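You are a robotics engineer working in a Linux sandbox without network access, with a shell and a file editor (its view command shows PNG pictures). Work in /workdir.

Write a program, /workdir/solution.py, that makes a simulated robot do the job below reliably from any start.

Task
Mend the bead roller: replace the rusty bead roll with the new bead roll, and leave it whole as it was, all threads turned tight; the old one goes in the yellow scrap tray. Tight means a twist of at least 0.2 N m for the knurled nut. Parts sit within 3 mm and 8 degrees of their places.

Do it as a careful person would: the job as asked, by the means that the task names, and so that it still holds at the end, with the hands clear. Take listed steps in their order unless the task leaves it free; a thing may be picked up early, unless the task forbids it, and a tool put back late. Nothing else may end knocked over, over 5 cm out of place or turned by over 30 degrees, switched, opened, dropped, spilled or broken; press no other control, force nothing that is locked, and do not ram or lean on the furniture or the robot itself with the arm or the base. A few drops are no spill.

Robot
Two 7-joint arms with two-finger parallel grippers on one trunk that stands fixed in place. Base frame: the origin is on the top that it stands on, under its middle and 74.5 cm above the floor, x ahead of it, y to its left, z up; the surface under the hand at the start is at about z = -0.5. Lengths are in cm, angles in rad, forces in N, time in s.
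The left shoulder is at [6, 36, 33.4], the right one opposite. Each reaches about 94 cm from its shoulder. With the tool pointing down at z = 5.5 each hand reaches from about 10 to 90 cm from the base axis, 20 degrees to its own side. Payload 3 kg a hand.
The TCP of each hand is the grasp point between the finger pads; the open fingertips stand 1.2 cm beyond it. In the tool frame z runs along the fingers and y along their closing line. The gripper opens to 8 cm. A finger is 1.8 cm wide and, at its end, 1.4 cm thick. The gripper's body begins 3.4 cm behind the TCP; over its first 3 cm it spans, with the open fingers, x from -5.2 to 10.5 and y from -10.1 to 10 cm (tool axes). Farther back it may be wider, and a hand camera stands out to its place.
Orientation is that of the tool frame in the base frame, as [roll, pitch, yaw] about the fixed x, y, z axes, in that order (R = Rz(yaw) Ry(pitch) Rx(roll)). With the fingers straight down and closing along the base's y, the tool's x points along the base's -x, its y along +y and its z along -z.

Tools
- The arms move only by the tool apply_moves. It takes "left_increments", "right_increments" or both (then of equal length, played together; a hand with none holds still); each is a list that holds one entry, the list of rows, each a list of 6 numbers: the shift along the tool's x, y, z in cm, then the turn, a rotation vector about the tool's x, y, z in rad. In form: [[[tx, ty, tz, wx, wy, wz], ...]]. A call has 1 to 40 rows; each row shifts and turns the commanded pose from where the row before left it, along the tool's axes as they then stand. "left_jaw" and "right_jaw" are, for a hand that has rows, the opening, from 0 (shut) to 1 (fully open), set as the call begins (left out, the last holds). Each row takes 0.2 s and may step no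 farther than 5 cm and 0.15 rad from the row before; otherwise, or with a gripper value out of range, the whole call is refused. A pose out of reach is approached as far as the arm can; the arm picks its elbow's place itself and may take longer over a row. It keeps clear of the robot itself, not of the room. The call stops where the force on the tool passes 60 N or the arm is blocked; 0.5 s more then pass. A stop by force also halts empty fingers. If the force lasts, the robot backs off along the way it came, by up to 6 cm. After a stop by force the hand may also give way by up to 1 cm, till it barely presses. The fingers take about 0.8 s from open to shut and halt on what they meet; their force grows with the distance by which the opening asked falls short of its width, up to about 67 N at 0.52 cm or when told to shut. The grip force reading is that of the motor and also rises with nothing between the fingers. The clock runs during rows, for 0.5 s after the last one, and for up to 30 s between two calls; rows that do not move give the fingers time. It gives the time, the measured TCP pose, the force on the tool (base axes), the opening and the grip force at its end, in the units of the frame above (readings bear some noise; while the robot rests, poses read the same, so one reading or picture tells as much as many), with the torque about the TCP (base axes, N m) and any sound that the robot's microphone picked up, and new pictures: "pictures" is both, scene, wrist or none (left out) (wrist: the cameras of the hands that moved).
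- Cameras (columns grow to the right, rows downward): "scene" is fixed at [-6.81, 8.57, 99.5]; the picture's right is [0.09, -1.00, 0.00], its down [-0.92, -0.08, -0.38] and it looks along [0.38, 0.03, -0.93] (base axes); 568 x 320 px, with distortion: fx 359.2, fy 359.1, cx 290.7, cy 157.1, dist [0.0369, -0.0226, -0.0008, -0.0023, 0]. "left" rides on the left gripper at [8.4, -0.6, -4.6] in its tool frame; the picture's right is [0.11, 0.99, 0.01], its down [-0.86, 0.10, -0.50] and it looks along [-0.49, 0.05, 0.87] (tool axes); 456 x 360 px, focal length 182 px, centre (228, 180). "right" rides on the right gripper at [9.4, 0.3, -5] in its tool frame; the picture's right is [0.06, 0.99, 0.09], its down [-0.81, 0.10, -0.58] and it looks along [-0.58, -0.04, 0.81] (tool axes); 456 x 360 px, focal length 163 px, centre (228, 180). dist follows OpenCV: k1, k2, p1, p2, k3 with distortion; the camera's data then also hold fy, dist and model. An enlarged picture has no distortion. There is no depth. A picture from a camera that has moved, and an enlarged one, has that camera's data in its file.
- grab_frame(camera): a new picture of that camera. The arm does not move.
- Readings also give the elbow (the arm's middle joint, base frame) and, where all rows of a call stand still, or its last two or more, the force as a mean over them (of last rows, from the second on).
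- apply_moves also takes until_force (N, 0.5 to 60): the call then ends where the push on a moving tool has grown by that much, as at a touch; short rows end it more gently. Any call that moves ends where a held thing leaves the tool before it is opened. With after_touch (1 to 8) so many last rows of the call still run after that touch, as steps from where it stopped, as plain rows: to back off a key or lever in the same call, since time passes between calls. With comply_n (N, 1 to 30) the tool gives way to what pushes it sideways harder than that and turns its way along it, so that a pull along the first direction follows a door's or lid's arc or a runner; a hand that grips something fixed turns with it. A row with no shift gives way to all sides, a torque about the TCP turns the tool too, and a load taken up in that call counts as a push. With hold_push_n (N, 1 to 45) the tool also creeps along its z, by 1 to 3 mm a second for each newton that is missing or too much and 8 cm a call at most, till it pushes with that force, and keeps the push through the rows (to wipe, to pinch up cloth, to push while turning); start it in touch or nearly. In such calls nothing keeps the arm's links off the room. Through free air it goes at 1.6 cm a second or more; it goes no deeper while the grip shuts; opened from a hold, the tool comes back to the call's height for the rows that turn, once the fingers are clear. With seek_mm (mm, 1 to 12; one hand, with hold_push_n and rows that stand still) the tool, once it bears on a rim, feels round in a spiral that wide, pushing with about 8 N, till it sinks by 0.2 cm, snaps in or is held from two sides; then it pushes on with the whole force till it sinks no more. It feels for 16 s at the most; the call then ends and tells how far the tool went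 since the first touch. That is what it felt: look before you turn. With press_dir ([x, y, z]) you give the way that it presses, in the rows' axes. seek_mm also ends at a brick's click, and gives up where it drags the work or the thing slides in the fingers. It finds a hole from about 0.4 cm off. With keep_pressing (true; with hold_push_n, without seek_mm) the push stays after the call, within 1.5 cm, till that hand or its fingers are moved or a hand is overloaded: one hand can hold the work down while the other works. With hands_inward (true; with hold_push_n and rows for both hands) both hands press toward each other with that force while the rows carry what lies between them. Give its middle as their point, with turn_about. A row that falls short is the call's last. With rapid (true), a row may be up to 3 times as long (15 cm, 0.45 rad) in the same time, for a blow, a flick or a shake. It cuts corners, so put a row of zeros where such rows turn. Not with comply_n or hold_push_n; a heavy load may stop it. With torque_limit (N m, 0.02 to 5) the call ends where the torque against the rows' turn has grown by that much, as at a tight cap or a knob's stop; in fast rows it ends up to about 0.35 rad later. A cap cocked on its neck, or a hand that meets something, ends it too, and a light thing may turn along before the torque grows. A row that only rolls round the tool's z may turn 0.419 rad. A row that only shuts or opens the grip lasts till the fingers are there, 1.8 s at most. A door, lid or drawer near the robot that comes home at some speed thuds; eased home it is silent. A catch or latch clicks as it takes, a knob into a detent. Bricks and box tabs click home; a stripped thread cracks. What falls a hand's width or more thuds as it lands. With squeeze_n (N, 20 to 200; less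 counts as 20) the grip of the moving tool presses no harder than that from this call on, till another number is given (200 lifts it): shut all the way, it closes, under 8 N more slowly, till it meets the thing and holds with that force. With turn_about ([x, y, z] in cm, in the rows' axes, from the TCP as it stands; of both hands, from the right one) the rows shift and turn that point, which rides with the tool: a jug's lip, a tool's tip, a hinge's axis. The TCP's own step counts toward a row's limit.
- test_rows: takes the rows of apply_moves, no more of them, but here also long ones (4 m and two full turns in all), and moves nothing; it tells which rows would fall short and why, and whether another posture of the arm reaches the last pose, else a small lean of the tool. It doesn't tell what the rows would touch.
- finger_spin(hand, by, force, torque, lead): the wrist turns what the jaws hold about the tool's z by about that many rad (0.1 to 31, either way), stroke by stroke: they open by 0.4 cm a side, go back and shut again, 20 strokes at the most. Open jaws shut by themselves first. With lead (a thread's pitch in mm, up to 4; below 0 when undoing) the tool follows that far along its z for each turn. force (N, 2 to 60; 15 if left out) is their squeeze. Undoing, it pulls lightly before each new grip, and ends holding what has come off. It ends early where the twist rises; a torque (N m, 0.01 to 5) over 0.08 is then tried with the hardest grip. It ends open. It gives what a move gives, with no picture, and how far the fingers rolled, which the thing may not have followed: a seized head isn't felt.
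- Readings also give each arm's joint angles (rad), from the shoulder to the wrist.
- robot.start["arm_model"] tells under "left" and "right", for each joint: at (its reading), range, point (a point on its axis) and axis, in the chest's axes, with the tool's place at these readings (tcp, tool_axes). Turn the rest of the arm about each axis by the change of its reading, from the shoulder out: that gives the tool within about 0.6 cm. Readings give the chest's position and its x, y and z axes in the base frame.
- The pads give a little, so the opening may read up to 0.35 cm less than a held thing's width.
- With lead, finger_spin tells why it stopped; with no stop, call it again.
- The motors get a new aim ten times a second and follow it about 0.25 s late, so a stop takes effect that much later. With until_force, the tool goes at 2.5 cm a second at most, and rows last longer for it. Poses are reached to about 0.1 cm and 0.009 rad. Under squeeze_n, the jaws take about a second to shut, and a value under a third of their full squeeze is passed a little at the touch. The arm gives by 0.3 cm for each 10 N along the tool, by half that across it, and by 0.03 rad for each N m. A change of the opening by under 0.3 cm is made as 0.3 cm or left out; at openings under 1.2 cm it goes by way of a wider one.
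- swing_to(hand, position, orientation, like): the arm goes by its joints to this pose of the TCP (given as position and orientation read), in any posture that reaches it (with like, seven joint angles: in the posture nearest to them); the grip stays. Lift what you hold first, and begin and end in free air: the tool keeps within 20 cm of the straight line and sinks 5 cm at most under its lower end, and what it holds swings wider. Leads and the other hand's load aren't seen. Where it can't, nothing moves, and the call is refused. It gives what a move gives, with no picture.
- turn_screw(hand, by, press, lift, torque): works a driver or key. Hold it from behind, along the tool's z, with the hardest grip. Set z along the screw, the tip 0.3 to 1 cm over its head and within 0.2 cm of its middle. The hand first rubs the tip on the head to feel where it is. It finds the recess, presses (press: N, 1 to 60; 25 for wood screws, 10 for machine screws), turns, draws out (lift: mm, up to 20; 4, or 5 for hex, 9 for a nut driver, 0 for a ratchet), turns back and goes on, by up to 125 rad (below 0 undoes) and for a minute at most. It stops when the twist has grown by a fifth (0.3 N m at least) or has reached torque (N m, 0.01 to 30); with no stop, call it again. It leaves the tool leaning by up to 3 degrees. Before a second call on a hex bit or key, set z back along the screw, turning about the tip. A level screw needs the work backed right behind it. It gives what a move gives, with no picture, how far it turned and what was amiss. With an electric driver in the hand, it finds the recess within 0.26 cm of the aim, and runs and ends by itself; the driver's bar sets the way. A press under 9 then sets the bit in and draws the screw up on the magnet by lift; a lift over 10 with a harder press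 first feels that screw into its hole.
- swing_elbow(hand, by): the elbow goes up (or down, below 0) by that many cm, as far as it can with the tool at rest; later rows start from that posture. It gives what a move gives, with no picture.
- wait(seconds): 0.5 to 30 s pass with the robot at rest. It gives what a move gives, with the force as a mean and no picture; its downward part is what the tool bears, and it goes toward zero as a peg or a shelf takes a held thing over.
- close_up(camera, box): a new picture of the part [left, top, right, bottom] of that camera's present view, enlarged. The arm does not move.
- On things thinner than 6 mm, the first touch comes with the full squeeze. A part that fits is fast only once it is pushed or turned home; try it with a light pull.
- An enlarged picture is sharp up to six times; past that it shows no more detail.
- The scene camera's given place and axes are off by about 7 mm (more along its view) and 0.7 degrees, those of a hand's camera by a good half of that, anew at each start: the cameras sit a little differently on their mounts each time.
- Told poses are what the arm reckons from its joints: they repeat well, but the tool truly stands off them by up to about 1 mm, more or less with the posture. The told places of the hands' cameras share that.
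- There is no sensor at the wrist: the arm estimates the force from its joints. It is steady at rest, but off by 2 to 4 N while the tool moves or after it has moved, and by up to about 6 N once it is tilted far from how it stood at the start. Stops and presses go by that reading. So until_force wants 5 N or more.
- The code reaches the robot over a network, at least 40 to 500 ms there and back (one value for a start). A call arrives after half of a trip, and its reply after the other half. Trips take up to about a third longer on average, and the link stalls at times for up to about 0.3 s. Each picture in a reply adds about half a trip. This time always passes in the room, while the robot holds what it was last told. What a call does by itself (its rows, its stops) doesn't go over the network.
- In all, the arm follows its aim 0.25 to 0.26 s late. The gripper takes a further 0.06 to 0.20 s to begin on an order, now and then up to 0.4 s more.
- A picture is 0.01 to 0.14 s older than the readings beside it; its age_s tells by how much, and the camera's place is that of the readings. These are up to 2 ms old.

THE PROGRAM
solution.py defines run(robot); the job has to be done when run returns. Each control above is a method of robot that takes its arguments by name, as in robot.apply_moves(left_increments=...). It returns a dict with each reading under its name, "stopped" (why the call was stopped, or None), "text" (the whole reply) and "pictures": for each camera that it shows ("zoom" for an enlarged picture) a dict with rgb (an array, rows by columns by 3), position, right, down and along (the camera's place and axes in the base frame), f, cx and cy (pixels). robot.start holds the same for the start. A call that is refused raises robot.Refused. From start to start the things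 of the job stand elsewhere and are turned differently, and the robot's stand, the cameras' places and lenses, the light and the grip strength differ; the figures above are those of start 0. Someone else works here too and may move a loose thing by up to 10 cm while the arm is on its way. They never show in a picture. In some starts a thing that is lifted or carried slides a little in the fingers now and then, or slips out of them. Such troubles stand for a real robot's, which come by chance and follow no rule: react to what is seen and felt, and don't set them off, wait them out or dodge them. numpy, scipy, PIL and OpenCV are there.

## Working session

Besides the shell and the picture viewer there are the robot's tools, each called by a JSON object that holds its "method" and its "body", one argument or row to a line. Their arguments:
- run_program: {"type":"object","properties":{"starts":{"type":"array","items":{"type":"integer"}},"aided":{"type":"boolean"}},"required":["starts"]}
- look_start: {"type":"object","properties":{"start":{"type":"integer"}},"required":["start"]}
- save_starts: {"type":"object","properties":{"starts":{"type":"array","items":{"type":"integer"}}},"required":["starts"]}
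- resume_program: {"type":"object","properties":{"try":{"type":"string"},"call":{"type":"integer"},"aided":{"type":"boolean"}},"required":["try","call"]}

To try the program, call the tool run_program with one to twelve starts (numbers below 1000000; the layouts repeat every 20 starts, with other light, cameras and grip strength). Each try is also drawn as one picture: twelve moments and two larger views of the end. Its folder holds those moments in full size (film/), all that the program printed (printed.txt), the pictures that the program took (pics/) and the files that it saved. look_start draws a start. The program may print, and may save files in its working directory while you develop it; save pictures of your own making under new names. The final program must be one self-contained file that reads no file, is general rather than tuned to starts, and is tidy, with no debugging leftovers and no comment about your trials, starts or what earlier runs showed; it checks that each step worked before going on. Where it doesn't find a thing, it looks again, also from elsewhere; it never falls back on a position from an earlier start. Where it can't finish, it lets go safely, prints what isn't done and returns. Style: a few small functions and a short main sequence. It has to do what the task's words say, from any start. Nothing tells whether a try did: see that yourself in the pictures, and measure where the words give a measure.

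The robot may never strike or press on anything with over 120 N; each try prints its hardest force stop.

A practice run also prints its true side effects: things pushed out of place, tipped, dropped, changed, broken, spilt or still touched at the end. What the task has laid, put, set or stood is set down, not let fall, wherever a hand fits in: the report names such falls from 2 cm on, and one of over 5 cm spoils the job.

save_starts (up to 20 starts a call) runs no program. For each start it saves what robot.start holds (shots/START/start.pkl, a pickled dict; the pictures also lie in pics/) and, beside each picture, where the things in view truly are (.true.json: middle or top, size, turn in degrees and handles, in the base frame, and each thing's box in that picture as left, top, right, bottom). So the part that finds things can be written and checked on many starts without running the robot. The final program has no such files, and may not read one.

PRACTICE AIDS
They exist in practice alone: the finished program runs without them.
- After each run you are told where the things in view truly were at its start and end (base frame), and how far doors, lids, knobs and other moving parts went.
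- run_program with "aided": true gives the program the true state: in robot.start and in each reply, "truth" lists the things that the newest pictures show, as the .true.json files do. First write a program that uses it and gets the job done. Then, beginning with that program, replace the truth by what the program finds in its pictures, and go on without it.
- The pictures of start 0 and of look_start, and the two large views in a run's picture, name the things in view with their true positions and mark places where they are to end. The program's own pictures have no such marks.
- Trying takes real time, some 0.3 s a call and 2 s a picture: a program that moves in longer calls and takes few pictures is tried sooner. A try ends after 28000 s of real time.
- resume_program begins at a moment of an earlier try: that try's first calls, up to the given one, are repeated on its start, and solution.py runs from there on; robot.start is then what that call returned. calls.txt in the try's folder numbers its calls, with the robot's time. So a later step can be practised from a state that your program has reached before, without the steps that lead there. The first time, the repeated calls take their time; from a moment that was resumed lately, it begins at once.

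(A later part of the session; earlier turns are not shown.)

```bash
cd /workdir && sed -n 172,212p dev/src/1_shapes.py && cat dev/src/3_*.py dev/src/4_*.py
```

```text
KEEPER = [box(1.055, 1.375, (1.06, 2.4)), box(0.7, 0.56, (0, 1.06))] + mirrored([box((0.78, 1.055), 1.08, (0.37, 1))])
BAR = [box(9.6, 1.5, (0, 0.8))] + mirrored([hole(0.8, 0.45, 8)])
NUT = [upright([(0.4, 1.47), (1.4, 1.47)]), upright([(0, 0.8), (0.4, 0.8)]), hole(1.4, 0.4)]
REST = [box(7.5, 4, (0, 1.15))] + mirrored(
    [box((4.6, 5.6), 1.55, (1.15, 2.75))] + mirrored([box((4.6, 5.6), (0.72, 1.55), (2.75, 3.55))], 1))
TRAY = ([box(9.6, 6.5, (0, 0.4))] + mirrored([box((9.2, 9.6), 6.5, (0, 3))])
        + mirrored([box(9.6, (6.1, 6.5), (0, 3))], 1))
LEAFLET = [prism((-21, 21), [(0, 0), (19.3, 0), (12.35, 26.5)])]
TRUNK = [upright([(0, 7), (100, 7)])] + mirrored([upright([(0, 8.5), (45, 10)], 6, 36)], 1)
STUD_LENGTH, PITCH = 0.8, 0.125

# The hand in tool axes. A finger's y counts from the face of its pad.
PAD, TIP = 0.28, 1.2
FINGER = [Solid(p) for p in (
    box(0.868, (0, 0.935), (-0.52, 1.01)),
    prism((-0.84, 0.84), [(0.9, -0.52), (1.447, -0.52), (1.447, 0.9), (0.9, 1.01)]),
    np.vstack([box(0.84, (0.776, 1.569), [-0.52]), box(1.11, (1.934, 2.7), [-2.57])]))]
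KNUCKLE = [Solid(box(1.15, (1.1, 2.75), (-3.6, -2)))]
PALM = [Solid(np.vstack([box(1.5, 10.1, [-3.4]), box(2.3, 10.3, (-5, -10))]))]
FITTINGS = [Solid(p) for p in (
    box((-5.2, -2.3), 1.4, (-8, -3.8)), np.vstack([box((8, 9.6), 1.5, [-3.8]), box((6.7, 10.9), 1.6, (-5, -7.5))]),
    np.vstack([box([7], 0.7, (-5.5, -7)), box([2], 0.7, (-8, -9.5))]))]
WRIST = Solid(upright([(-10, 6), (-28, 6)]))
FINGER_SKIN = np.vstack([s.skin(0.5) for s in FINGER + KNUCKLE] + [box((-0.8, 0, 0.8), (0, 0.7, 1.4), [TIP])])
HAND_SKIN = np.vstack([s.skin(0.9) for s in PALM + FITTINGS] + [WRIST.skin(3)])


class Thing:
    """A thing with its shape, and its pose on whatever carries it: the frame, a hand or the table.

    tilts: the turns, from upright, in which it may come to lie.
    """
    grounds = {"mat"}

    def __init__(self, name, colour, pieces, tilts=()):
        self.name, self.colour = name, colour
        self.carrier = self.local = self.last_seen = None
        self.reshape(pieces)
        self.lies = [self.resting(pose(turn=turn)) for turn in ((0, 0, 0), *tilts)]

    def reshape(self, pieces):


# ---------------------------------------------------------------- arms

STILL = [0.0] * 6
# Places from which a hand overlooks the table. At the first it is out of the other arm's way.
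LOOKOUTS = {"right": [(42, -48, 38), (36, 2, 33), (42, -32, 33)], "left": [(38, 56, 35), (38, 28, 33)]}


class Arm:
    def __init__(self, robot, name):
        self.robot, self.name, self.load = robot, name, None
        self.side = 1 if name == "left" else -1
        self.shoulder = np.add(robot.start["arm_model"][name]["point"][0], robot.start["chest position"])
        self.lookouts = [pointing(at, np.pi, 0.3) for at in LOOKOUTS[name]]
        self.note(robot.start)
        self.told_mounts, self.finger_views, self.beyond_reach = [], [], []
        self.lens = View(robot.start["pictures"][name], self)
        self.mount = self.told_mounts[0]

    def note(self, reply):
        turn = Rotation.from_euler("xyz", reply[f"{self.name}_orientation"])
        self.pose = pose(reply[f"{self.name}_position"], turn.as_matrix())
        self.opening, self.joints = reply[f"{self.name}_gripper_width"], reply[f"{self.name}_joint angles"]
        self.torque, self.stopped = reply[f"{self.name}_moment"][2], reply.get("stopped") or ""
        self.wound_up = abs(self.joints[2]) > 1.5 or reply[f"{self.name}_elbow"][2] < 46

    def wrist(self, hand):
        """Where the wrist is, from the shoulder, at this pose of the hand."""
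        return place(drawn_back(hand, 21)) - self.shoulder

    def bearing(self, hand):
        return np.arctan2(self.wrist(hand)[..., 1], self.wrist(hand)[..., 0])

    def twist(self, hand):
        """How far the last joint stands from the middle of its range at this pose of the hand."""
        return wrap(heading(hand) - self.bearing(hand) - np.pi + self.side * np.pi / 4)

    def strain(self, hand):
        """Zero where the arm has room to spare at this pose of the hand, and about one at the end of its range."""
        wrist, slant = self.wrist(hand), hand[..., :2, 2]
        outward = np.sum(slant * unit(wrist[..., :2]), axis=-1)
        excess = [(33 - norm(wrist[..., :2])) / 3, (norm(wrist) - 72) / 6, (-self.side * wrist[..., 1] - 66) / 4,
                  (abs(self.twist(hand)) + lean(hand) - 2.1) / 0.6,
                  (outward + norm(slant) ** 2 - outward ** 2 - 0.1) / 0.3]
        for foot, room in ((self.shoulder * (1, -1, 1), 28), (np.zeros(3), 17)):
            excess += [(room - norm((place(drawn_back(hand, by)) - foot)[..., :2])) / 4 for by in (5, 21)]
        excess += [2 - norm(wrist - self.wrist(missed)) / 2 for missed in self.beyond_reach]
        return np.max(excess, axis=0).clip(0)

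    def upright_at(self, spots, twist=0.0):
        """Hand poses at the spots, with the fingers straight down and the last joint at that twist."""
        return np.array([pointing(at, twist - self.twist(pointing(at, 0))) for at in spots])

    def path(self, start, goal, stride=4.0, bow=0.0):
        """Hand poses from start to goal, turning the way that the wrist has room for. bow bends the line aside."""
        a, b = place(start), place(goal)
        swing = self.twist(goal) - self.twist(start) + self.bearing(goal) - self.bearing(start)
        tip = turn_of(inv(level(a, swing) @ start) @ goal)
        aside = bow * unit(np.cross(b - a, (0, 0, 1)))
        n = int(np.ceil(max(np.hypot(norm(b - a), np.pi * bow) / stride, (abs(swing) + norm(tip)) / 0.145) - 1e-3))
        return [pose(a + t * (b - a) + np.sin(np.pi * t) * aside,
                     (level(a, t * swing) @ start @ pose(turn=t * tip))[:3, :3]) for t in np.arange(1, n + 1) / n]

    def play(self, rows, opening=None, **options):
        """Runs the rows, and tells whether they ran to their end."""
        if opening is not None:
            options[f"{self.name}_jaw"] = float(min(opening / 8, 1))
        for n in range(0, max(len(rows), 1), 40):
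            self.note(self.robot.apply_moves(**{f"{self.name}_increments": [rows[n:n + 40] or [STILL]]}, **options))
            if self.stopped:
                break
        if self.load and (self.opening < 0.4 or "left the tool" in self.stopped):
            part = self.unload()
            part.lose()
            raise Trouble(f"the {part.name} slipped out of the fingers")
        return not self.stopped

    def unload(self, carrier=None):
        part, self.load = self.load, None
        part.put(part.pose, carrier)
        return part

    def follow(self, poses, **options):
        steps = [inv(a) @ b for a, b in zip([self.pose] + poses, poses)]
        return self.play([np.append(place(step), turn_of(step)).round(5).tolist() for step in steps], **options)

    def move(self, goal, stride=4.0, **options):
        return self.follow(self.path(self.pose, goal, stride), **options)

    def rise_to(self, height):
        if self.pose[2, 3] < height - 0.5:
            self.move(raised(self.pose, height - self.pose[2, 3]))

    def unwind(self):
        """Swings the shoulder and the elbow back to their plain posture, high over the table."""
        self.rise_to(34)
        plain = [float(self.bearing(self.pose)), 0, 0, self.joints[3], 0, 1, self.joints[6]]
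        if self.pose[2, 3] > 20:
            with contextlib.suppress(self.robot.Refused):
                self.note(self.robot.swing_to(
                    hand=self.name, position=[*self.pose[:2, 3].tolist(), 34], like=plain,
                    orientation=Rotation.from_matrix(self.pose[:3, :3]).as_euler("xyz").tolist()))

    def look(self, points=None):
        """A picture, enlarged to these points if any are given."""
        if points is None:
            view = View(self.robot.grab_frame(camera=self.name)["pictures"][self.name], self)
        else:
            size = self.lens.size
            pixels = self.lens.pixels(apply(inv(self.pose @ self.mount), points)).clip(0, size)
            low, high = pixels.min(axis=0), pixels.max(axis=0)
            half = size / 2 * np.clip(max((high - low + 30) / size), 0.25, 1)
            middle = np.clip((low + high) / 2, half, size - half)
            part = [int(v) for v in (*(middle - half), *(middle + half))]
            view = View(self.robot.close_up(camera=self.name, box=part)["pictures"]["zoom"], self)
        self.pose = view.hand
        return view


# ---------------------------------------------------------------- what is where

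# How far a thing is likely to be off: shift (3), turn (3), size, and length against width.
UNSIZED = (0.6, 0.6, 0.3, 0, 0, 0.08, 0.05, 0.03)
SHIFTED = (0.6, 0.6, 0.05, 0, 0, 0.08, 0, 0)
TUMBLED = (0.6, 0.6, 0.4, 0.12, 0.12, 0.12, 0, 0)
STANDING = (0.2, 0.2, 0.03, 0, 0, 0.03, 0, 0)
LOOSE = (0.3, 0.3, 0.06, 0.005, 0.03, 0.05, 0, 0)
SEATED = (0.03, 0.03, 0.15, 0.005, 0.005, 0.03, 0, 0)
HELD = (0.15, 0.015, 0.15, 0.005, 0.05, 0.005, 0, 0)
WIDE, NEAR = (1, 0.8, 0.6, 0.45, 0.3, 0.2, 0.12, 0.08), (0.4, 0.3, 0.2, 0.12, 0.08)
BORNE_OUT, WELL_BORNE_OUT = 0.75, 1.2


def stretching(change):
    return 1 + change[6] + change[7] * np.array([1, -1, 0])


def spread(spots, yaws, T):
    """The pose T, turned by each of the yaws and shifted to each of the spots."""
    poses = np.tile([level((0, 0, 0), yaw) @ T for yaw in yaws], (len(spots), 1, 1))
    poses[:, :3, 3] += np.repeat(spots, len(yaws), axis=0)
    return poses


class Scene:
    """What is known about the arms and the things on the table."""

    def __init__(self, robot):
        self.arms = [Arm(robot, "right"), Arm(robot, "left")]
        self.at_work = self.arms[0]
        self.frame = Thing("bead roller", "teal", FRAME + [BAR[0] + (0, 0, 9.4)])
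        self.tray = Thing("scrap tray", "brass", TRAY)
        self.rest = Thing("roll rest", "wood", REST)
        self.stands = [self.frame, self.tray, self.rest]
        self.things = self.stands + [Leaflet("leaflet", "grey", LEAFLET), Thing("trunk", "grey", TRUNK)]
        self.things[-1].put(pose())
        self.height, self.home = 0.0, None
        self.bare = np.zeros(len(TABLE), bool)

    def known(self, but=()):
        return [thing for thing in self.things if not thing.lost and thing not in but]

    def in_the_way(self, view, but=()):
        others = [(thing.solids, self.seen_pose(view, thing)) for thing in self.known(but)]
        return others + [*itertools.chain(*view.own_hand(view.arm.mount))]

    @staticmethod
    def seen_pose(view, thing):
        return inv(view.arm.mount) @ thing.local if thing.carrier is view.arm else view.from_base @ thing.pose

    def floor(self, points):
        """The points, set down on the table or on a plate that stands there."""
        points = points * (1, 1, 0) + (0, 0, self.height)
        for thing in set(self.stands) & set(self.known()):
            plate = thing.solids[0]
            over = plate.distance(apply(inv(thing.pose), points) * (1, 1, 0)) < 0.01
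            points[over, 2] = apply(thing.pose, plate.points)[:, 2].max()
        return points

    def clearance(self, points, but=()):
        return min(points[:, 2].min() - self.height, *(thing.gaps(points).min() for thing in self.known(but)))

    def seat(self, part):
        return self.frame.pose @ part.seat

    def over_seat(self, part):
        """How high the part stands over its seat, if it is in line with it."""
        off = inv(self.seat(part)) @ part.pose
        turned = min(norm(turn_of(off @ turn @ flip)) for turn in part.turns for flip in jaws(0))
        return off[2, 3] if norm(off[:2, 3]) < 0.3 and turned < (0.3 if part.small else 0.1) else np.inf

    def note_mat(self, view):
        """Marks where the view shows the bare mat."""
        points = TABLE + (0, 0, self.height)
        bare, in_view = view.shows(["mat"], points)
        seen = apply(view.from_base, points)
        in_view &= (bare | ~hidden(seen, self.in_the_way(view), 0.7)) & (norm(seen) < 2 * view.told[2, 3])
        self.bare[in_view] = bare[in_view]
        taken = np.pad(cv2.medianBlur(np.uint8(self.bare).reshape(len(AHEAD), -1), 5)[1:-1, 1:-1], 1).ravel() == 0
        self.room = cKDTree(TABLE[taken]).query(TABLE)[0]
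        self.table = Solid((TABLE[self.room > 2.5, None] + box(2.5, 2.5, 99)).reshape(-1, 3))

    def spots_for(self, thing):
        """Where the thing may have come to lie: anywhere on the table, and a part also up on the frame."""
        spots = self.floor(TABLE[(TABLE % (1 + (thing.span > 14)) == 0).all(axis=1)])
        if not isinstance(thing, Part):
            return spots
        on_frame = spots[self.frame.gaps(spots) < 0.1]
        return np.vstack([spots] + [on_frame + (0, 0, z) for z in range(1, 11)])

    def guesses(self, views, thing):
        """The few poses that best explain those patches of the thing's colour that no known thing explains."""
        alike = [other for other in self.known([thing]) if other.colour == thing.colour]
        labels = {view: view.without(view.labels, [(other.solids, self.seen_pose(view, other)) for other in alike])
                  for view in views}
        spots, reach = self.spots_for(thing), thing.span / 6
        spots = spots[np.any([view.shows([thing.colour], spots + shift, labels[view])[0] for view in views
                              for shift in box((-reach, 0, reach), (-reach, 0, reach), [1])], axis=0)]
        yaws = np.arange(0, 2 * np.pi, 1.2 if thing.small else min(np.pi / 10, 5 / thing.span))
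        poses = np.vstack([spread(spots, yaws, lie) for lie in thing.lies[:1 if thing.small else 4]])
        poses = poses[self.table.distance(apply(poses, [thing.middle])[:, 0]) < -thing.span / 10]
        merit = np.concatenate([colour_scores(labels, thing, batch) for batch in np.array_split(poses, 8)])
        merit *= 1 - 0.2 * tilt(poses)
        for _ in range(4):
            if merit.max(initial=0) > 0.2:
                best = poses[merit.argmax()]
                merit[norm(place(poses) - place(best)) < 2.5] = 0
                yield best

    def snap(self, views, things, pivot, steps, yaws):
        """Slides and turns the first thing, which carries the others, to where their edges lie on the most contrast."""
        moves, merit = spread(pivot + box(steps, steps, [0]), yaws, pose(-pivot)), 0
        for view, thing in itertools.product(views, things):
            seen = [(thing.solids, view.from_base @ thing.pose), *self.in_the_way(view, [thing])]
            merit += edge_scores(view.zoom, seen, moves, (steps[1] - steps[0]) * 0.7)
        things[0].put(moves[merit.argmax()] @ things[0].pose)

    def measure(self, views, thing, leeway, reaches=NEAR):
        """Fits the thing to the views, if their edges and colours bear it out. Gives how well they do, or zero."""
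        centre = level(apply(thing.pose, thing.middle * (0, 0, thing.small)), heading(thing.pose))
        pivot = thing.local if isinstance(thing.carrier, Arm) else inv(centre) @ thing.pose
        zooms = [view.zoom for view in views]
        around = {view: self.in_the_way(view, [thing]) for view in views + zooms}
        axes = {view: self.seen_pose(view, thing) @ inv(pivot) for view in around}

        def seen(change, view):
            return axes[view] @ pose(change[:3], change[3:6]) @ pivot @ np.diag([*stretching(change), 1])

        change = match(zooms, lambda by, view: ([(thing.solids, seen(by, view))], around[view]), leeway, reaches)
        edges = [edge_votes(view, [(thing.solids, seen(change, view)), *around[view]], 0) for view in zooms]
        colours = [colour_votes(view, thing.colour, apply(seen(change, view), thing.marks()[0]), around[view])
                   for view in views]
        merit = share(edges, 0.35) + 0.45 * share(colours, 1)
        if merit < BORNE_OUT:
            return 0
        thing.local = thing.local @ inv(pivot) @ pose(change[:3], change[3:6]) @ pivot
        if change[6]:
            thing.stretch(stretching(change))
        return merit

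    def recognise(self, views, thing, guesses, leeway, least=BORNE_OUT):
        """Puts the thing where it best fits the views, starting from the guesses. Tells whether it fits anywhere."""
        if thing.small:
            spots = [place(guess) for guess in guesses]
            guesses = [T for lie in thing.lies for T in spread(spots, np.arange(10) * np.pi / 5, lie)]
        shape = [solid.points for solid in thing.solids]
        steps = np.linspace(-1, 1, 7 if thing.small else 13) * (0.8 + thing.span / 12)
        yaws = np.linspace(-0.3, 0.3, 5 if thing.small else 15)
        found = [(least, None, shape)]
        for guess in guesses:
            thing.put(guess)
            self.snap(views, [thing], apply(guess, thing.middle * (0, 0, 1)), steps, yaws)
            merit = self.measure(views, thing, leeway, WIDE)
            if isinstance(thing, Part):
                body = apply(thing.pose, np.vstack([thing.points, (thing.skin + thing.middle) / 2]))
                merit += min(0, self.clearance(body, [thing]) + 0.15)
            found.append((merit, thing.pose, [solid.points for solid in thing.solids]))
            if leeway[6]:
                thing.reshape(shape)
        _, best, shape = max(found, key=lambda option: option[0])
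        thing.put(best)
        thing.reshape(shape)
        return not thing.lost


def calibrate_on_fingers(arm):
    """Finds how the camera truly sits on the hand, from where it sees the fingers."""
    views = arm.finger_views = arm.finger_views[-2:]

    def improved(mount, leeway, reaches):
        change = match(views, lambda change, view: view.own_hand(mount @ pose(change[:3], change[3:])), leeway, reaches)
        return mount @ pose(change[:3], change[3:])

    def merit(mount):
        return share([edge_votes(view, sum(view.own_hand(mount), []), n) for view in views for n in (0, 1)], 0)

    steps = np.linspace(-1.2, 1.2, 7)
    tries = []
    for shift in sorted(box(steps, steps, 1.5 * steps), key=lambda shift: norm(shift * (1, 1, 0.7))):
        mount = improved(arm.mount @ pose(shift), [0.5] * 3 + [0] * 3, (0.3, 0.25, 0.2, 0.1))
        if merit(mount) > 0.3:
            tries.append(improved(mount, [0.5] * 3 + [0.004] * 3, (0.15, 0.1, 0.06, 0.04)))
            if merit(tries[-1]) > 0.7:
                break
    if max(map(merit, tries), default=0) < 0.5:
        raise Trouble(f"the {arm.name} camera does not show its fingers clearly")
    arm.mount = max(tries, key=merit)


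def calibrate_on_frame(frame, arm, views):
    """Measures the size and height of the roller together with the camera's seat, from views all round it."""
    def changed(change):
        return arm.mount @ pose(change[:3], change[3:6]), frame.pose @ level(change[6:9], change[9])

    def model(change, view):
        mount, T = changed(change)
        fingers, hand = view.own_hand(mount)
        if view in arm.finger_views:
            return fingers, hand
        sag = pose(change[11:].reshape(-1, 3)[views.index(view)])
        return [(frame.solids, inv(sag @ view.hand @ mount) @ T @ np.diag([1 + change[10]] * 3 + [1]))], fingers + hand

    leeway = [0.1] * 3 + [0.004] * 3 + [0.5, 0.5, 0.5, 0.03, 0.02] + [0.02] * 3 * len(views)
    change = match(arm.finger_views + views, model, leeway, NEAR + (0.05,))
    arm.mount, frame.local = changed(change)
    frame.stretch(1 + change[10])
```

```bash
cd /workdir && cat dev/src/5_*.py
```

```text
# ---------------------------------------------------------------- getting about and looking

RISES = (0, 2.5, 5, 8, 12, 17, 23, 30)
SEARCH = ((30, 5), (38, -22), (38, 36), (18, 12), (58, -25), (58, 48))
# How a part may slide and pivot between the fingers.
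SLIPS = [pose((0, 0, slide), (0, side * pivot, 0))
         for pivot in (0.07, 0.15, 0.25, 0.4, 0.55) for side in (-1, 1) for slide in (0, 0.4)]


def cheapest(prices, surcharge):
    """The least sum of price and surcharge, and its index. Only surcharges that may matter are worked out."""
    best = np.inf, 0
    for n in np.argsort(prices)[:600]:
        if prices[n] < best[0]:
            best = min(best, (prices[n] + surcharge(n), n))
    return best


def hand_points(opening, load=None):
    """Points on the hand and on what it holds, in tool axes."""
    held = [apply(load.local, load.skin)] if load else []
    return np.vstack([HAND_SKIN] + [apply(jaw, FINGER_SKIN) for jaw in jaws(opening)] + held)


def crowding(scene, points, margin, but=None):
    """Zero where the points keep the margin from the table and from all things but one, and one where they touch."""
    return max(0, 1 - scene.clearance(points.reshape(-1, 3), [but]) / margin) ** 2


def clear_way(scene, arm, goal, points):
    """Hand poses along the lowest way to the goal on which these points of the hand keep clear of things."""
    def way(rise, descent, bow):
        up = raised(arm.pose, rise)
        return np.array([up, *arm.path(up, raised(goal, descent), bow=bow)])

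    def risk(hands):
        return 30 * arm.strain(hands).max() ** 2 + 200 * crowding(scene, apply(hands, points), 3, arm.load)

    shapes = box(RISES, RISES, (0, 6, -6, 12, -12))
    up, *across = hands = way(*shapes[cheapest(abs(shapes).sum(axis=1), lambda n: risk(way(*shapes[n])))[1]])
    return arm.path(arm.pose, up) + across + arm.path(hands[-1], goal)


def travel(scene, arm, goal, **options):
    """Takes the hand to the goal, with the other arm out of the way and, unless it carries a part, in plain posture."""
    if scene.at_work is not arm:
        travel(scene, scene.at_work, scene.at_work.lookouts[0])
        scene.at_work = arm
    points = hand_points(max(arm.opening, options.get("opening", 0)), arm.load)[::2]
    if crowding(scene, apply(goal, points), 0.5, arm.load):
        options["until_force"] = 15
    if arm.follow(clear_way(scene, arm, goal, points), **options) and arm.wound_up and not arm.load:
        arm.unwind()
        arm.follow(clear_way(scene, arm, goal, points), **options)
    if arm.stopped or norm(arm.wrist(arm.pose) - arm.wrist(goal)) > 1.5:
        arm.beyond_reach += [goal, arm.pose]
        arm.move(pose(6 * unit(place(arm.lookouts[0] - arm.pose))) @ arm.pose, stride=1, until_force=9)
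        arm.unwind()
        raise Trouble(f"the {arm.name} arm has not got all the way")


def look_round(scene, over, points=None):
    """Views from all round, with the hand as near to that place as it can be, and zooms on the points."""
    arm, views, shifts = scene.arms[int(over[1] > 28)], [], np.arange(-12, 13, 4)
    spots = over + box(shifts, shifts, RISES)
    for twist, back in ((0, 8), (-2, 0), (0, 0), (2, 0)):
        hands = arm.upright_at(spots, twist) @ pose((-back, 0, 0))
        prices = norm(spots - over) + 20 * arm.strain(hands) ** 2
        _, best = cheapest(prices, lambda n: 200 * crowding(scene, apply(hands[n], hand_points(5)), 4))
        travel(scene, arm, hands[best], opening=5)
        views.append(arm.look())
        if points is not None:
            views[-1].zoom = arm.look(points)
    return views


def inspect(scene, thing, guess):
    """Looks closely at where the thing is guessed to be, and tells whether it is there."""
    middle, reach = apply(guess, thing.middle), thing.span / 2 + 1.5
    top = apply(guess, thing.corners)[:, 2].max()
    views = look_round(scene, np.append(middle[:2], top + (8 if thing.small else 14)), middle + box(reach, reach, 2.5))
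    guesses = [T for T in scene.guesses(views, thing) if norm(place(T) - place(guess)) < reach + 2]
    leeway = TUMBLED if isinstance(thing, Part) else UNSIZED if scene.home is None else SHIFTED
    return scene.recognise(views, thing, guesses[:1 if thing.small else 4] or [guess], leeway, 0.9)


def find(scene, thing):
    """Looks for the thing from above where the hand is, then from elsewhere."""
    scene.at_work.rise_to(24)
    thing.lose()
    for x, y in (scene.at_work.pose[:2, 3], *SEARCH):
        for guess in list(scene.guesses(look_round(scene, np.array([x, y, 28])), thing)):
            if inspect(scene, thing, guess):
                if thing.last_seen is not None and np.cos(heading(thing.pose) - heading(thing.last_seen)) < 0:
                    thing.put(thing.pose @ level((0, 0, 0), np.pi))
                if isinstance(thing, Part) and -0.3 < scene.over_seat(thing) < thing.depth + 0.3:
                    thing.put(thing.pose, scene.frame)
                return
    raise Trouble(f"the {thing.name} is nowhere to be seen")


def confirm(scene, thing, view):
    """Measures the thing from where the hand is. Gives how well it fits about where it was, or zero."""
    arm, was, is_part = view.arm, thing.local, isinstance(thing, Part)
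    leeway = {arm: HELD, scene.frame: SEATED}.get(thing.carrier, LOOSE) if is_part else STANDING
    if thing.small:
        view.zoom = arm.look(apply(thing.pose, thing.corners))
    tries = [(was, leeway, NEAR), (was, np.multiply(leeway, 3), WIDE)]
    tries += [(slip @ was, leeway, NEAR) for slip in SLIPS if thing is arm.load]
    fits = [(0, was)]
    for start, *search in tries:
        thing.local = start
        fits.append((scene.measure([view], thing, *search), thing.local))
        if fits[-1][0] > WELL_BORNE_OUT * is_part:
            break
    merit, thing.local = max(fits, key=lambda fit: fit[0])
    return merit


def check(scene, *things):
    """Measures the things. One that has gone is found anew, and the step has to begin again."""
    view = scene.at_work.look()
    for thing in things:
        if not confirm(scene, thing, view):
            if thing is not view.arm.load:
                find(scene, thing)
            raise Trouble(f"the {thing.name} was not where it had been")


def overlook(scene):
    """Takes both hands over the table, calibrates their cameras and finds the large things. Gives the views."""
    right, left = scene.arms
    views = []
    for arm in scene.arms:
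        arm.rise_to(35)
    for arm, lookout, opening in ((right, 2, 8), (left, 1, 8), (left, 0, 3), (right, 1, 3)):
        scene.at_work = arm
        arm.move(arm.lookouts[lookout], opening=opening)
        views.append(arm.look())
        arm.finger_views.append(arm.look(apply(arm.pose, box(1, opening / 2 + 1.6, (-2, TIP)))))
    for arm in scene.arms:
        calibrate_on_fingers(arm)
    for view in views:
        scene.note_mat(view)
    for thing in scene.things[:4]:
        guesses = list(scene.guesses(views, thing))
        if guesses and not scene.recognise(views, thing, guesses, UNSIZED):
            thing.put(guesses[0])
    return views


def size_up(scene):
    """Looks at the roller from all round. Finds the height of the table, and gives the size of the roller."""
    frame = scene.frame
    views = look_round(scene, apply(frame.pose, (0, 0, 18)), apply(frame.pose, frame.corners))
    frame.reshape([piece * frame.span / 20 for piece in FRAME + [BAR[0] + (0, 0, 9.4)]])
    if not scene.measure(views, frame, UNSIZED[:7] + (0,), WIDE):
        frame.lose()
        raise Trouble("the bead roller was not where it had been")
    calibrate_on_frame(frame, scene.at_work, [view.zoom for view in views])
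    frame.reshape([piece * frame.span / 20 for piece in FRAME])
    scene.height, scene.home = frame.pose[2, 3], frame.pose
    for thing in set(scene.stands) & set(scene.known()):
        thing.put(raised(thing.pose, scene.height - thing.pose[2, 3]))
    return frame.span / 20
```

```bash
cd /workdir && cat dev/src/6_*.py
```

```text
# ---------------------------------------------------------------- taking and putting

SLACK = 1.2
YAWS = np.arange(24) * np.pi / 12
PITCHES = np.linspace(-0.575, 0.925, 13)
APPROACH = [pose((0, 0, -by)) for by in (0, 3.5, 7)]
TOO_HARD = 30


def best_way(scene, arm, ways, part, prices, shut=False):
    """The cost and the index of the easiest way for a hand at the part. A way is the poses that need room."""
    points, hands = hand_points(0 if shut else part.width + SLACK, arm.load), ways[:, 0]
    prices = prices + 10 * arm.strain(ways).max(axis=1) ** 2 + 0.1 * abs(arm.twist(hands)) + 1e4 * (lean(hands) > 1)
    return cheapest(prices, lambda n: TOO_HARD * crowding(scene, apply(ways[n], points), 0.15, part)
                    + 15 * crowding(scene, apply(ways[n], HAND_SKIN), 1, part))


def best_arm(scene, ways, part, prices, shut=False):
    """The cost and the index of the easiest of the ways for either arm, and that arm."""
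    options = [(*best_way(scene, arm, ways, part, prices + arm.side, shut), arm) for arm in scene.arms]
    return min(options, key=lambda option: option[0])


def choose_grip(scene, part, goal=None, twist=None, grips=None):
    """The cost, the arm and the grip that best suit the part where it is and, if there is one, at the goal."""
    best = np.inf, None, None
    for arm, grip in itertools.product(scene.arms, grips or part.grips):
        here = part.pose @ part.turns @ grip
        prices = 10 * lean(here) ** 2 + abs(grip[0, 3]) + 1 + arm.side
        if twist is not None:
            prices += 8 * abs(arm.twist(here) - twist)
        if min(prices + 10 * arm.strain(here) ** 2) < best[0]:
            cost, n = best_way(scene, arm, here[:, None] @ APPROACH, part, prices)
            if goal is not None and cost < best[0]:
                there = raised(goal, 0.3) @ part.turns @ grip
                cost += best_way(scene, arm, there[:, None] @ APPROACH, part, 10 * lean(there) ** 2)[0]
            best = min(best, (cost, arm, part.turns[n] @ grip), key=lambda option: option[0])
    return best


def reach_for(scene, part, cost, arm, grip):
    """Brings the open hand round the part, looking at it on the way."""
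    if cost > 2 * TOO_HARD:
        part.lose()
        raise Trouble(f"no hand can get at the {part.name}")
    near = [thing for thing in scene.stands if not thing.lost and thing.gaps([place(part.pose)]) < 2]
    travel(scene, arm, drawn_back(part.pose @ grip, 7), opening=part.width + SLACK)
    for way in ((6, 5, 4, 3), (2.4, 1.8, 1.3, 0.9, 0.55, 0.3, 0.12, 0)):
        check(scene, *near, part)
        hands = [drawn_back(part.pose @ grip, by) for by in way]
        arm.follow(arm.path(arm.pose, hands[0]) + hands[1:], until_force=9)
        if norm(place(arm.pose) - place(hands[-1])) > 0.5:
            arm.move(drawn_back(arm.pose, 5))
            arm.beyond_reach.append(hands[-1])
            raise Trouble(f"the hand met something on its way to the {part.name}")


def let_go(arm, part):
    arm.follow([arm.pose, drawn_back(arm.pose, 2), drawn_back(arm.pose, 4)], opening=part.width + SLACK)


def shut_on(arm, part, rows=(), squeeze=None, **options):
    """Shuts the jaws on the part and runs the rows."""
    arm.play([STILL, *rows], opening=0, squeeze_n=squeeze or part.squeeze, **options)
    if arm.opening < 0.4:
        let_go(arm, part)
        part.lose()
        raise Trouble(f"the fingers missed the {part.name}")


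def lift(arm, part, grip):
    """Draws up the part that the jaws have shut on, and so lined up between them."""
    miss = place(inv(arm.pose) @ part.pose @ grip)
    arm.load, part.carrier, part.local = part, arm, pose(miss * (1, 0, 1)) @ inv(grip)
    if not arm.move(raised(arm.pose, part.depth + 0.5), stride=0.5, until_force=15):
        let_go(arm, arm.unload())
        part.lose()
        raise Trouble(f"the {part.name} does not come free")


def pick_up(scene, part, cost, arm, grip):
    reach_for(scene, part, cost, arm, grip)
    shut_on(arm, part)
    lift(arm, part, grip)
    return arm


def take(scene, part, goal):
    """Gives the arm that holds the part fit for the goal. A part that lies badly for that is first laid elsewhere."""
    if isinstance(part.carrier, Arm):
        return part.carrier
    if not (part.carrier or part.small) and choose_grip(scene, part, goal)[0] > TOO_HARD / 3:
        put_on_mat(scene, pick_up(scene, part, *choose_grip(scene, part)))
    return pick_up(scene, part, *choose_grip(scene, part, goal))


def lower(arm, hand, beyond=0.6):
    """Lowers the hand to that pose, or so far beyond, till it feels a touch. Gives how high over it that is."""
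    height = arm.pose[2, 3] - hand[2, 3] - 0.2
    heights = [*np.arange(height, 0.5, -0.3), *np.arange(min(height, 0.4), -0.7, -0.12)]
    arm.follow([raised(hand, h) for h in heights if h > -beyond] + [raised(hand, -beyond)], until_force=6)
    return arm.pose[2, 3] - hand[2, 3]


def headroom(part, hands):
    """How far hands that open round the part may sink from these poses before they come too near a floor at zero."""
    return np.minimum(apply(hands, hand_points(part.width + SLACK))[..., 2].min(axis=-1) - 0.1,
                      apply(hands, HAND_SKIN)[..., 2].min(axis=-1) - 0.4)


def set_down(scene, arm, spots, prices, stands=(), lies=None, swings=(pose(),)):
    """Sets the held part down on the best of the spots, and looks how it has come to lie."""
    part = arm.load
    lies = lies or [lie for lie in part.lies[0] @ part.turns if lie[0, 0] > 0.99 and lean(lie @ inv(part.local)) < 0.7]
    lies = lies or [part.resting(part.pose)]
    goals = np.vstack([spread(spots, YAWS, lie) for lie in lies])
    hands = raised(goals, 0.8) @ inv(part.local)
    prices = np.repeat(prices - 10 * headroom(part, lies @ inv(part.local)).clip(None, 0)[:, None], len(YAWS))
    prices += 10 * lean(hands) ** 2 + abs(arm.twist(hands) - arm.twist(arm.pose))
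    goal = goals[best_way(scene, arm, hands[:, None] @ swings, part, prices)[1]]
    travel(scene, arm, raised(goal, 4.5) @ inv(part.local))
    if stands:
        check(scene, *stands)
    confirm(scene, part, arm.look())
    hand = goal @ inv(part.local)
    arm.move(raised(hand, 2), until_force=9)
    if lower(arm, hand, min(0.6, headroom(part, part.resting(goal) @ inv(part.local)))) > 1.5:
        arm.beyond_reach.append(hand)
        raise Trouble(f"the {part.name} cannot be set down there")
    let_go(arm, arm.unload())
    if confirm(scene, part, arm.look()) < 1.1:
        find(scene, part)


def cramp(scene, part, spots):
    """For each of the spots, how far the room round it falls short of what a hand needs at the part."""
    return sum((part.span / 2 + min(4.3 + np.ptp(thing.corners[:, 2]) / 4, 11) - thing.gaps(spots)).clip(0) ** 2 / 3
               for thing in scene.known([part]))


def put_on_mat(scene, arm, **how):
    """Lays the held part on the bare mat, close by, within easy reach and with room round it."""
    part = arm.load
    free = (TABLE % 3 == 0).all(axis=1) & (scene.room > min(part.span / 2 + 2, scene.room.max() - 2.5))
    spots = TABLE[free] + (0, 0, scene.height)
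    prices = (0.25 * norm(spots - place(arm.pose)) + 0.7 * (part.span / 2 + 7 - scene.room[free]).clip(0)
              + 20 * arm.strain(arm.upright_at(spots)) + cramp(scene, part, spots))
    set_down(scene, arm, spots, prices, **how)


# ---------------------------------------------------------------- parts that have fallen

def sections(part):
    """The middle and the points of a small part, or of each of a few cuts across a long one."""
    for along in box([0] if part.small else (0, -2, 2, -5, 5), [0], [0]):
        yield apply(part.pose, part.middle + along), apply(part.pose, part.points * (part.small, 1, 1) + along)


def leaning_grips(part):
    """Hand poses at each of the PITCHES that close across the part, however it lies."""
    axes = np.vstack([(part.pose @ turn)[:3, :3].T for turn in part.turns]) if part.small else [
        unit(np.cross(part.pose[:3, 0], (0, 0, 1)))]
    yaws = {round(np.arctan2(y, x) + side * np.pi / 2, 2) for x, y, z in axes if abs(z) < 0.6 for side in (-1, 1)}
    yaws.update(YAWS if part.small else ())
    hands = []
    for middle, section in sections(part):
        for yaw, pitch, gap in itertools.product(yaws, PITCHES, (0.25, 0.75)[:1 + (np.ptp(section[:, 2]) > 1.7)]):
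            height = section[:, 2].min() + gap + (TIP - PAD) * np.cos(pitch) + 0.85 * abs(np.sin(pitch))
            hands.append(drawn_back(pointing((*middle[:2], height), yaw, pitch), PAD))
    return np.array(hands)


def way_out(scene, part):
    """The shifts, from none on, along the clear straight way that leaves the part with the most room."""
    body, middle = apply(raised(part.pose, 0.3), part.skin), apply(part.pose, part.middle)
    shifts = upright([(0, far) for far in (4, 7, 10)])
    ways = np.array([[pose(t * shift) for t in np.linspace(0, 1, 5)] for shift in shifts])
    prices = cramp(scene, part, middle + shifts) + 10 * (scene.table.distance(middle + shifts) + 6).clip(0)
    return ways[cheapest(prices + 0.2 * norm(shifts),
                         lambda n: TOO_HARD * crowding(scene, apply(ways[n, 1:], body), 0.2, part))[1]]


def dragging_hands(part, ahead):
    """Hand poses, with their prices, that set the shut fingers behind the part or else press them on its top."""
    for n, (middle, section) in enumerate(sections(part)):
        top = np.append(middle[:2], section[:, 2].max() - 0.7)
        tips = middle - ahead * (2 + max((middle - section) @ ahead)), top - 1.4 * ahead, top + 0.7 * ahead
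        for (k, tip), yaw, pitch in itertools.product(enumerate(tips), YAWS, np.arange(-2, 4) / 4):
            yield pointing(tip, yaw, pitch) @ pose((0.85 * np.sign(pitch), 0, -TIP)), 2 * n + 3 * k + 8 * pitch ** 2


def drag_out(scene, part):
    """Slides a part that no hand can take into the open."""
    way = way_out(scene, part)
    hands, prices = map(np.array, zip(*dragging_hands(part, unit(place(way[-1])))))
    cost, n, arm = best_arm(scene, way @ hands[:, None], part, prices, shut=True)
    if cost > 2 * TOO_HARD:
        part.lose()
        raise Trouble(f"no hand can get at the {part.name}")
    travel(scene, arm, drawn_back(raised(hands[n], 1.3), 6), opening=0)
    check(scene, part)
    arm.move(raised(hands[n], 1.3), stride=0.3, until_force=9)
    start = hands[n] if arm.move(hands[n], stride=0.08, until_force=6) else raised(arm.pose, -0.35)
    arm.follow([start, *arm.path(start, way[-1] @ start, stride=0.3)], until_force=25)
    arm.move(drawn_back(arm.pose, 4), stride=1)
    part.lose()


def turn_over(scene, part):
    """Takes a fallen part as best it can, and sets it on the mat as nearly upright as the hand's leaning allows."""
    hands = leaning_grips(part)
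    ends = np.array([pointing((0, 0, 0), 0, pitch) for pitch in PITCHES]
                    + [pose(turn=(np.pi + roll, 0, 0)) for roll in (-0.35, 0.35)])
    held = inv(hands) @ part.pose
    points, axes, ups = apply(held, part.points), (held[:, None] @ part.turns)[..., :3, :3], ends[:, 2, :3].T
    tilts = np.arccos((axes[..., 2] @ ups).max(axis=1).clip(-1, 1))
    gaps = ((points @ ups).min(axis=1) - headroom(part, ends)).clip(0)
    outcomes = np.interp(tilts, (0, 0.4, 0.6, 1.7 if part.small else 1.2, np.pi), (0, 5, 19, 22, 120))
    outcomes += 10 * gaps + 0.4 * lean(ends)
    askew = np.arccos(abs(axes[..., 1, :]).max(axis=(1, 2)).clip(0, 1))
    too_wide = (abs(points[..., 1]).max(axis=1) + 0.15 - (part.width + SLACK) / 2).clip(0)
    prices = outcomes.min(axis=1) + 15 * askew + 100 * too_wide + 2 * lean(hands) + norm(points.mean(axis=1))
    cost, n, arm = best_arm(scene, hands[:, None] @ APPROACH, part, prices)
    end = outcomes[n].argmin()
    if cost - outcomes[n, end] > TOO_HARD:
        return drag_out(scene, part)
    pick_up(scene, part, cost - prices[n], arm, inv(held[n]))
    swings = [pose(), *inv(ends[end]) @ ends[1:-2:5]] if tilts[n, end] > 0.4 else [pose()]
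    put_on_mat(scene, arm, lies=[part.resting(ends[end] @ part.local)], swings=swings)


def set_right(scene, part):
    """Sees to it that a loose part is found, and that it lies upright where a hand can take it."""
    for _ in range(8):
        if part.lost:
            find(scene, part)
        upright = tilt(part.pose @ part.turns).min() < 0.2
        if part.carrier or upright and choose_grip(scene, part)[0] < TOO_HARD:
            return
        turn_over(scene, part)
    raise Trouble(f"the {part.name} does not stay upright")


# ---------------------------------------------------------------- the steps of the job

STROKE, TIGHT, FIRMLY = 3.77, 0.2, 1.2
# How the hand shifts its aim, in its own axes, after each time that a part has missed its seat.
NUDGES = [(x, y, 0) for x, y in ((0, 0), (0.1, 0), (-0.1, 0), (0, 0.1), (0, -0.1), (0.2, 0), (-0.2, 0), (0, 0))]


def lay_aside(scene, part):
    if part.carrier or scene.frame.gaps(apply(part.pose, part.skin)).min() < 1:
        put_on_mat(scene, take(scene, part, scene.seat(part)))


def scrap(scene, roll):
    tray = scene.tray
    arm = take(scene, roll, raised(tray.pose, 4))
    spots = scene.floor(apply(tray.pose, box((-2, 0, 2), (-1.5, 0, 1.5), [0])))
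    set_down(scene, arm, spots, norm(spots - place(tray.pose)), [tray])
    if tray.bounds.distance(apply(inv(tray.pose) @ raised(roll.pose, -1), box(5, [0], [0]))).max() > 0:
        raise Trouble("the rusty roll does not lie in the tray")


def guide_in(scene, arm, part, stop=0.0, twist=None):
    """Lowers the held part to that height over its seat, by sight and then by touch. Tells whether it stops there."""
    def hand_at(height):
        return raised(scene.seat(part) @ turn, height) @ inv(part.local)

    hands = raised(scene.seat(part), stop) @ part.turns @ inv(part.local)
    off_twist = 0 if twist is None else 8 * abs(arm.twist(hands) - twist)
    turn = part.turns[best_way(scene, arm, hands[:, None], part, 10 * lean(hands) ** 2 + off_twist)[1]]
    travel(scene, arm, hand_at(part.depth + 3.5))
    for height in (1.3, 0.5):
        check(scene, scene.frame, part)
        arm.move(hand_at(part.depth + height), stride=0.5, until_force=9)
    check(scene, scene.frame)
    for _ in range(3):
        height = lower(arm, hand_at(stop) @ pose(NUDGES[part.misses]))
        if not 0.3 < height < part.depth - 1:
            break
    part.misses += abs(height) > 0.4
    return abs(height) <= 0.4


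def check_seated(scene, part):
    check(scene, scene.frame, part)
    if abs(scene.over_seat(part)) > 0.3:
        raise Trouble(f"the {part.name} is not in its seat")


def fit(scene, part):
    if part.carrier is scene.frame and abs(scene.over_seat(part)) < 0.2:
        return
    arm = take(scene, part, scene.seat(part))
    if not guide_in(scene, arm, part):
        arm.move(raised(arm.pose, part.depth + 1), stride=0.5)
        raise Trouble(f"the {part.name} has not gone home")
    let_go(arm, arm.unload(scene.frame))
    check_seated(scene, part)


def turning(angle, step=0.419, lead=PITCH):
    """Rows that roll the hand by that angle, tightening if it is positive, and follow the thread."""
    n = int(np.ceil(abs(angle) / step))
    return [[0, 0, lead * angle / n / (2 * np.pi), 0, 0, angle / n]] * n


def pressing(depth):
    """Rows that bear down on the nut, which keeps the roller from turning along, or that let up again."""
    return [STILL] * 2 + [[0, 0, depth / 8, 0, 0, 0]] * 8


def stroke(arm, nut, rows, **options):
    """Grips the nut and turns it, and keeps count of its height."""
    before = arm.twist(arm.pose)
    shut_on(arm, nut, rows, **options)
    nut.local = raised(nut.local, (arm.twist(arm.pose) - before) * PITCH / (2 * np.pi))


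def swing_back(arm, nut, twist):
    """Opens the jaws, and takes the hand back to that twist and to the height at which it grips the nut."""
    sunk = float((nut.pose @ nut.grips[0] - arm.pose)[2, 3])
    rows = [STILL, [0, 0, -sunk * (abs(sunk) > 0.12), 0, 0, 0]] + turning(float(arm.twist(arm.pose) - twist), lead=0)
    arm.play(rows, opening=nut.width + SLACK)


def holds_fast(arm):
    """Tries what the jaws hold with a light pull."""
    before = arm.pose[2, 3]
    arm.play([[0, 0, -0.3, 0, 0, 0]])
    if arm.pose[2, 3] - before > 0.15:
        return False
    arm.play([[0, 0, 0.3, 0, 0, 0]])
    return True


def unscrew(scene, nut):
    cost, arm, grip = choose_grip(scene, nut, twist=-STROKE / 2)
    reach_for(scene, nut, cost, arm, grip)
    for _ in range(3):
        stroke(arm, nut, pressing(FIRMLY) + turning(-STROKE / 6, 0.07) + pressing(-FIRMLY), squeeze=200)
        if not arm.stopped:
            break
    for n in range(18):
        swing_back(arm, nut, -STROKE / 2)
        if n == 0:
            check(scene, scene.frame)
        stroke(arm, nut, turning(-STROKE))
        if (n >= 5 or scene.over_seat(nut) > nut.depth) and not holds_fast(arm):
            nut.put(arm.pose @ inv(grip))
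            return lift(arm, nut, grip)
    let_go(arm, nut)
    raise Trouble("the knurled nut does not come off")


def take_off(scene, nut):
    if nut.carrier is scene.frame:
        unscrew(scene, nut)
    lay_aside(scene, nut)


def start_thread(scene, nut):
    arm = take(scene, nut, scene.seat(nut))
    on_stud = guide_in(scene, arm, nut, nut.depth, STROKE / 2)
    if on_stud:
        onto_stud = [0, 0, float(max(0, (nut.pose - scene.seat(nut))[2, 3] - nut.depth) + 0.1), 0, 0, 0]
        arm.play([onto_stud] + turning(STROKE), turn_about=place(nut.local).tolist())
    if not on_stud or not holds_fast(arm):
        arm.move(raised(arm.pose, 2))
        raise Trouble("the knurled nut has not caught its thread")
    let_go(arm, arm.unload(scene.frame))
    nut.local = raised(nut.seat, nut.depth - 0.15)


def twist_home(scene, arm, nut, felt):
    """One stroke in small steps. Tells whether the nut gets tight: it resists, or the pressed roller turns along."""
    stood, roller = scene.frame.pose, [thing for thing in scene.known() if thing.colour == scene.frame.colour]
    shut_on(arm, nut, pressing(FIRMLY), squeeze=200)
    for row in turning(STROKE, 0.2):
        if arm.stopped or not arm.play([row]):
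            return False
        felt.append(arm.torque)
        scene.snap([arm.look()], roller, place(nut.pose), np.linspace(-0.3, 0.3, 5), np.linspace(-0.25, 0.1, 36))
        turns_along = heading(inv(stood) @ scene.frame.pose) < -0.05
        resists = np.mean(felt[-2:]) - np.percentile(felt, 25) > 1.65 * TIGHT
        if turns_along or resists:
            break
    arm.play(([] if turns_along else turning(0.1, 0.04)) + pressing(-FIRMLY))
    return turns_along or resists


def screw_on(scene, nut):
    """Runs the nut nearly down with a light grip, and tightens it with a hard one."""
    if nut.carrier is not scene.frame:
        start_thread(scene, nut)
    cost, arm, grip = choose_grip(scene, nut, twist=STROKE / 2)
    reach_for(scene, nut, cost, arm, grip)
    for _ in range(14):
        angle = min(STROKE, ((nut.local - nut.seat)[2, 3] - 0.16) * 2 * np.pi / PITCH)
        if angle > 0.5:
            stroke(arm, nut, turning(float(angle)), squeeze=20, torque_limit=0.3)
            swing_back(arm, nut, STROKE / 2)
    felt = []
    for _ in range(6):
        if twist_home(scene, arm, nut, felt):
            let_go(arm, nut)
            return check_seated(scene, nut)
        swing_back(arm, nut, STROKE / 2)
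    let_go(arm, nut)
    raise Trouble("the knurled nut does not get tight")


def slide_roller(scene, bar, goal):
    """Slides the roller by its bar to the goal, unless it stands about there."""
    def astray():
        return norm(apply(goal, frame.corners) - apply(frame.pose, frame.corners)).max()

    frame = scene.frame
    if astray() < 1.5:
        return
    grips = [pose((x, 0, 0)) @ grip for x in (0, -3, 3) for grip in bar.grips]
    cost, arm, grip = choose_grip(scene, bar, grips=grips)
    reach_for(scene, bar, cost, arm, grip)
    shut_on(arm, bar, squeeze=200)
    frame.put(frame.pose, arm)
    arm.move(goal @ inv(frame.local), stride=0.3, until_force=30)
    frame.put(level((*frame.pose[:2, 3], scene.height), heading(frame.pose)))
    let_go(arm, bar)
    check(scene, frame)
    if astray() > 1.5:
        raise Trouble("the bead roller has not slid all the way")


def bring_within_reach(scene, bar):
    """If a nut is too near the foot of an arm to be turned, slides the roller a little way over the bare mat."""
    frame, steps = scene.frame, np.arange(-10, 11, 2)
    shifts = box(steps, steps, [0])
    goals = scene.home @ spread(shifts, [0], pose())
    prices = 0.5 * norm(shifts * (1, 1.5, 0)) + 4 * shifts.any(axis=1)
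    for spots in apply(goals, box(0.4 * frame.span, [0], [11])).swapaxes(0, 1):
        prices += 30 * np.min([arm.strain(arm.upright_at(spots)) for arm in scene.arms], axis=0) ** 2
    others = [thing for thing in scene.known([frame]) if thing.carrier is not frame]
    with_hand = np.vstack([frame.skin] + mirrored([upright([(14, 11)], 0.4 * frame.span)]))
    _, best = cheapest(prices, lambda n: shifts[n].any() * sum(
        10 * max(0, 3 - thing.gaps(apply(goals[n], with_hand)).min()) for thing in others))
    slide_roller(scene, bar, goals[best])


def put_back(scene, bar):
    slide_roller(scene, bar, scene.home)


def attempt(step, scene, *parts):
    """Does a step. If it goes wrong, the hand is emptied and the step begins anew from what is then seen."""
    for failures in range(8):
        if failures % 4 == 0:
            for arm in scene.arms:
                arm.beyond_reach.clear()
        try:
            if failures and scene.at_work.load:
                put_on_mat(scene, scene.at_work)
            for thing in (scene.frame, scene.tray):
                if thing.lost and step not in (overlook, withdraw):
                    find(scene, thing)
            for part in parts:
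                set_right(scene, part)
            return step(scene, *parts)
        except Trouble as trouble:
            if failures == 7:
                raise
            print(f"Trying again: {trouble}.")


def survey(scene):
    """Finds everything on the table, and gives the parts."""
    views = attempt(overlook, scene)
    nuts, bar, keepers, old, new = make_parts(attempt(size_up, scene))
    for part in (*nuts, bar, *keepers, old):
        part.put(scene.seat(part), scene.frame)
    scene.things += [*nuts, bar, *keepers, old, new]
    if not scene.recognise(views, new, list(scene.guesses(views, new)), LOOSE):
        find(scene, new)
    return nuts, bar, keepers, old, new


def withdraw(scene):
    """Sets down what a hand may still hold, and takes it clear of the work."""
    arm = scene.at_work
    if arm.load:
        put_on_mat(scene, arm)
    travel(scene, scene.at_work, scene.at_work.lookouts[0])


def mend(scene, steps):
    """Lists the steps, and strikes each off when it is done."""
    nuts, bar, keepers, old, new = survey(scene)
    steps += [(bring_within_reach, bar)] + [(take_off, nut) for nut in nuts]
    steps += [(lay_aside, part) for part in (bar, *keepers)] + [(scrap, old)]
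    steps += [(fit, part) for part in (new, *keepers, bar)] + [(screw_on, nut) for nut in nuts] + [(put_back, bar)]
    while steps:
        attempt(steps[0][0], scene, steps[0][1])
        del steps[0]


def run(robot):
    scene, steps = Scene(robot), []
    try:
        mend(scene, steps)
        print("The bead roller is mended.")
    except (Trouble, robot.Refused) as trouble:
        left = ", ".join(f"{step.__name__.replace('_', ' ')} ({part.name})" for step, part in steps)
        print(f"Giving up: {trouble}. Not done: {left or 'the whole job'}.")
    try:
        attempt(withdraw, scene)
    except (Trouble, robot.Refused) as trouble:
        print(f"The hands are not clear: {trouble}.")
```

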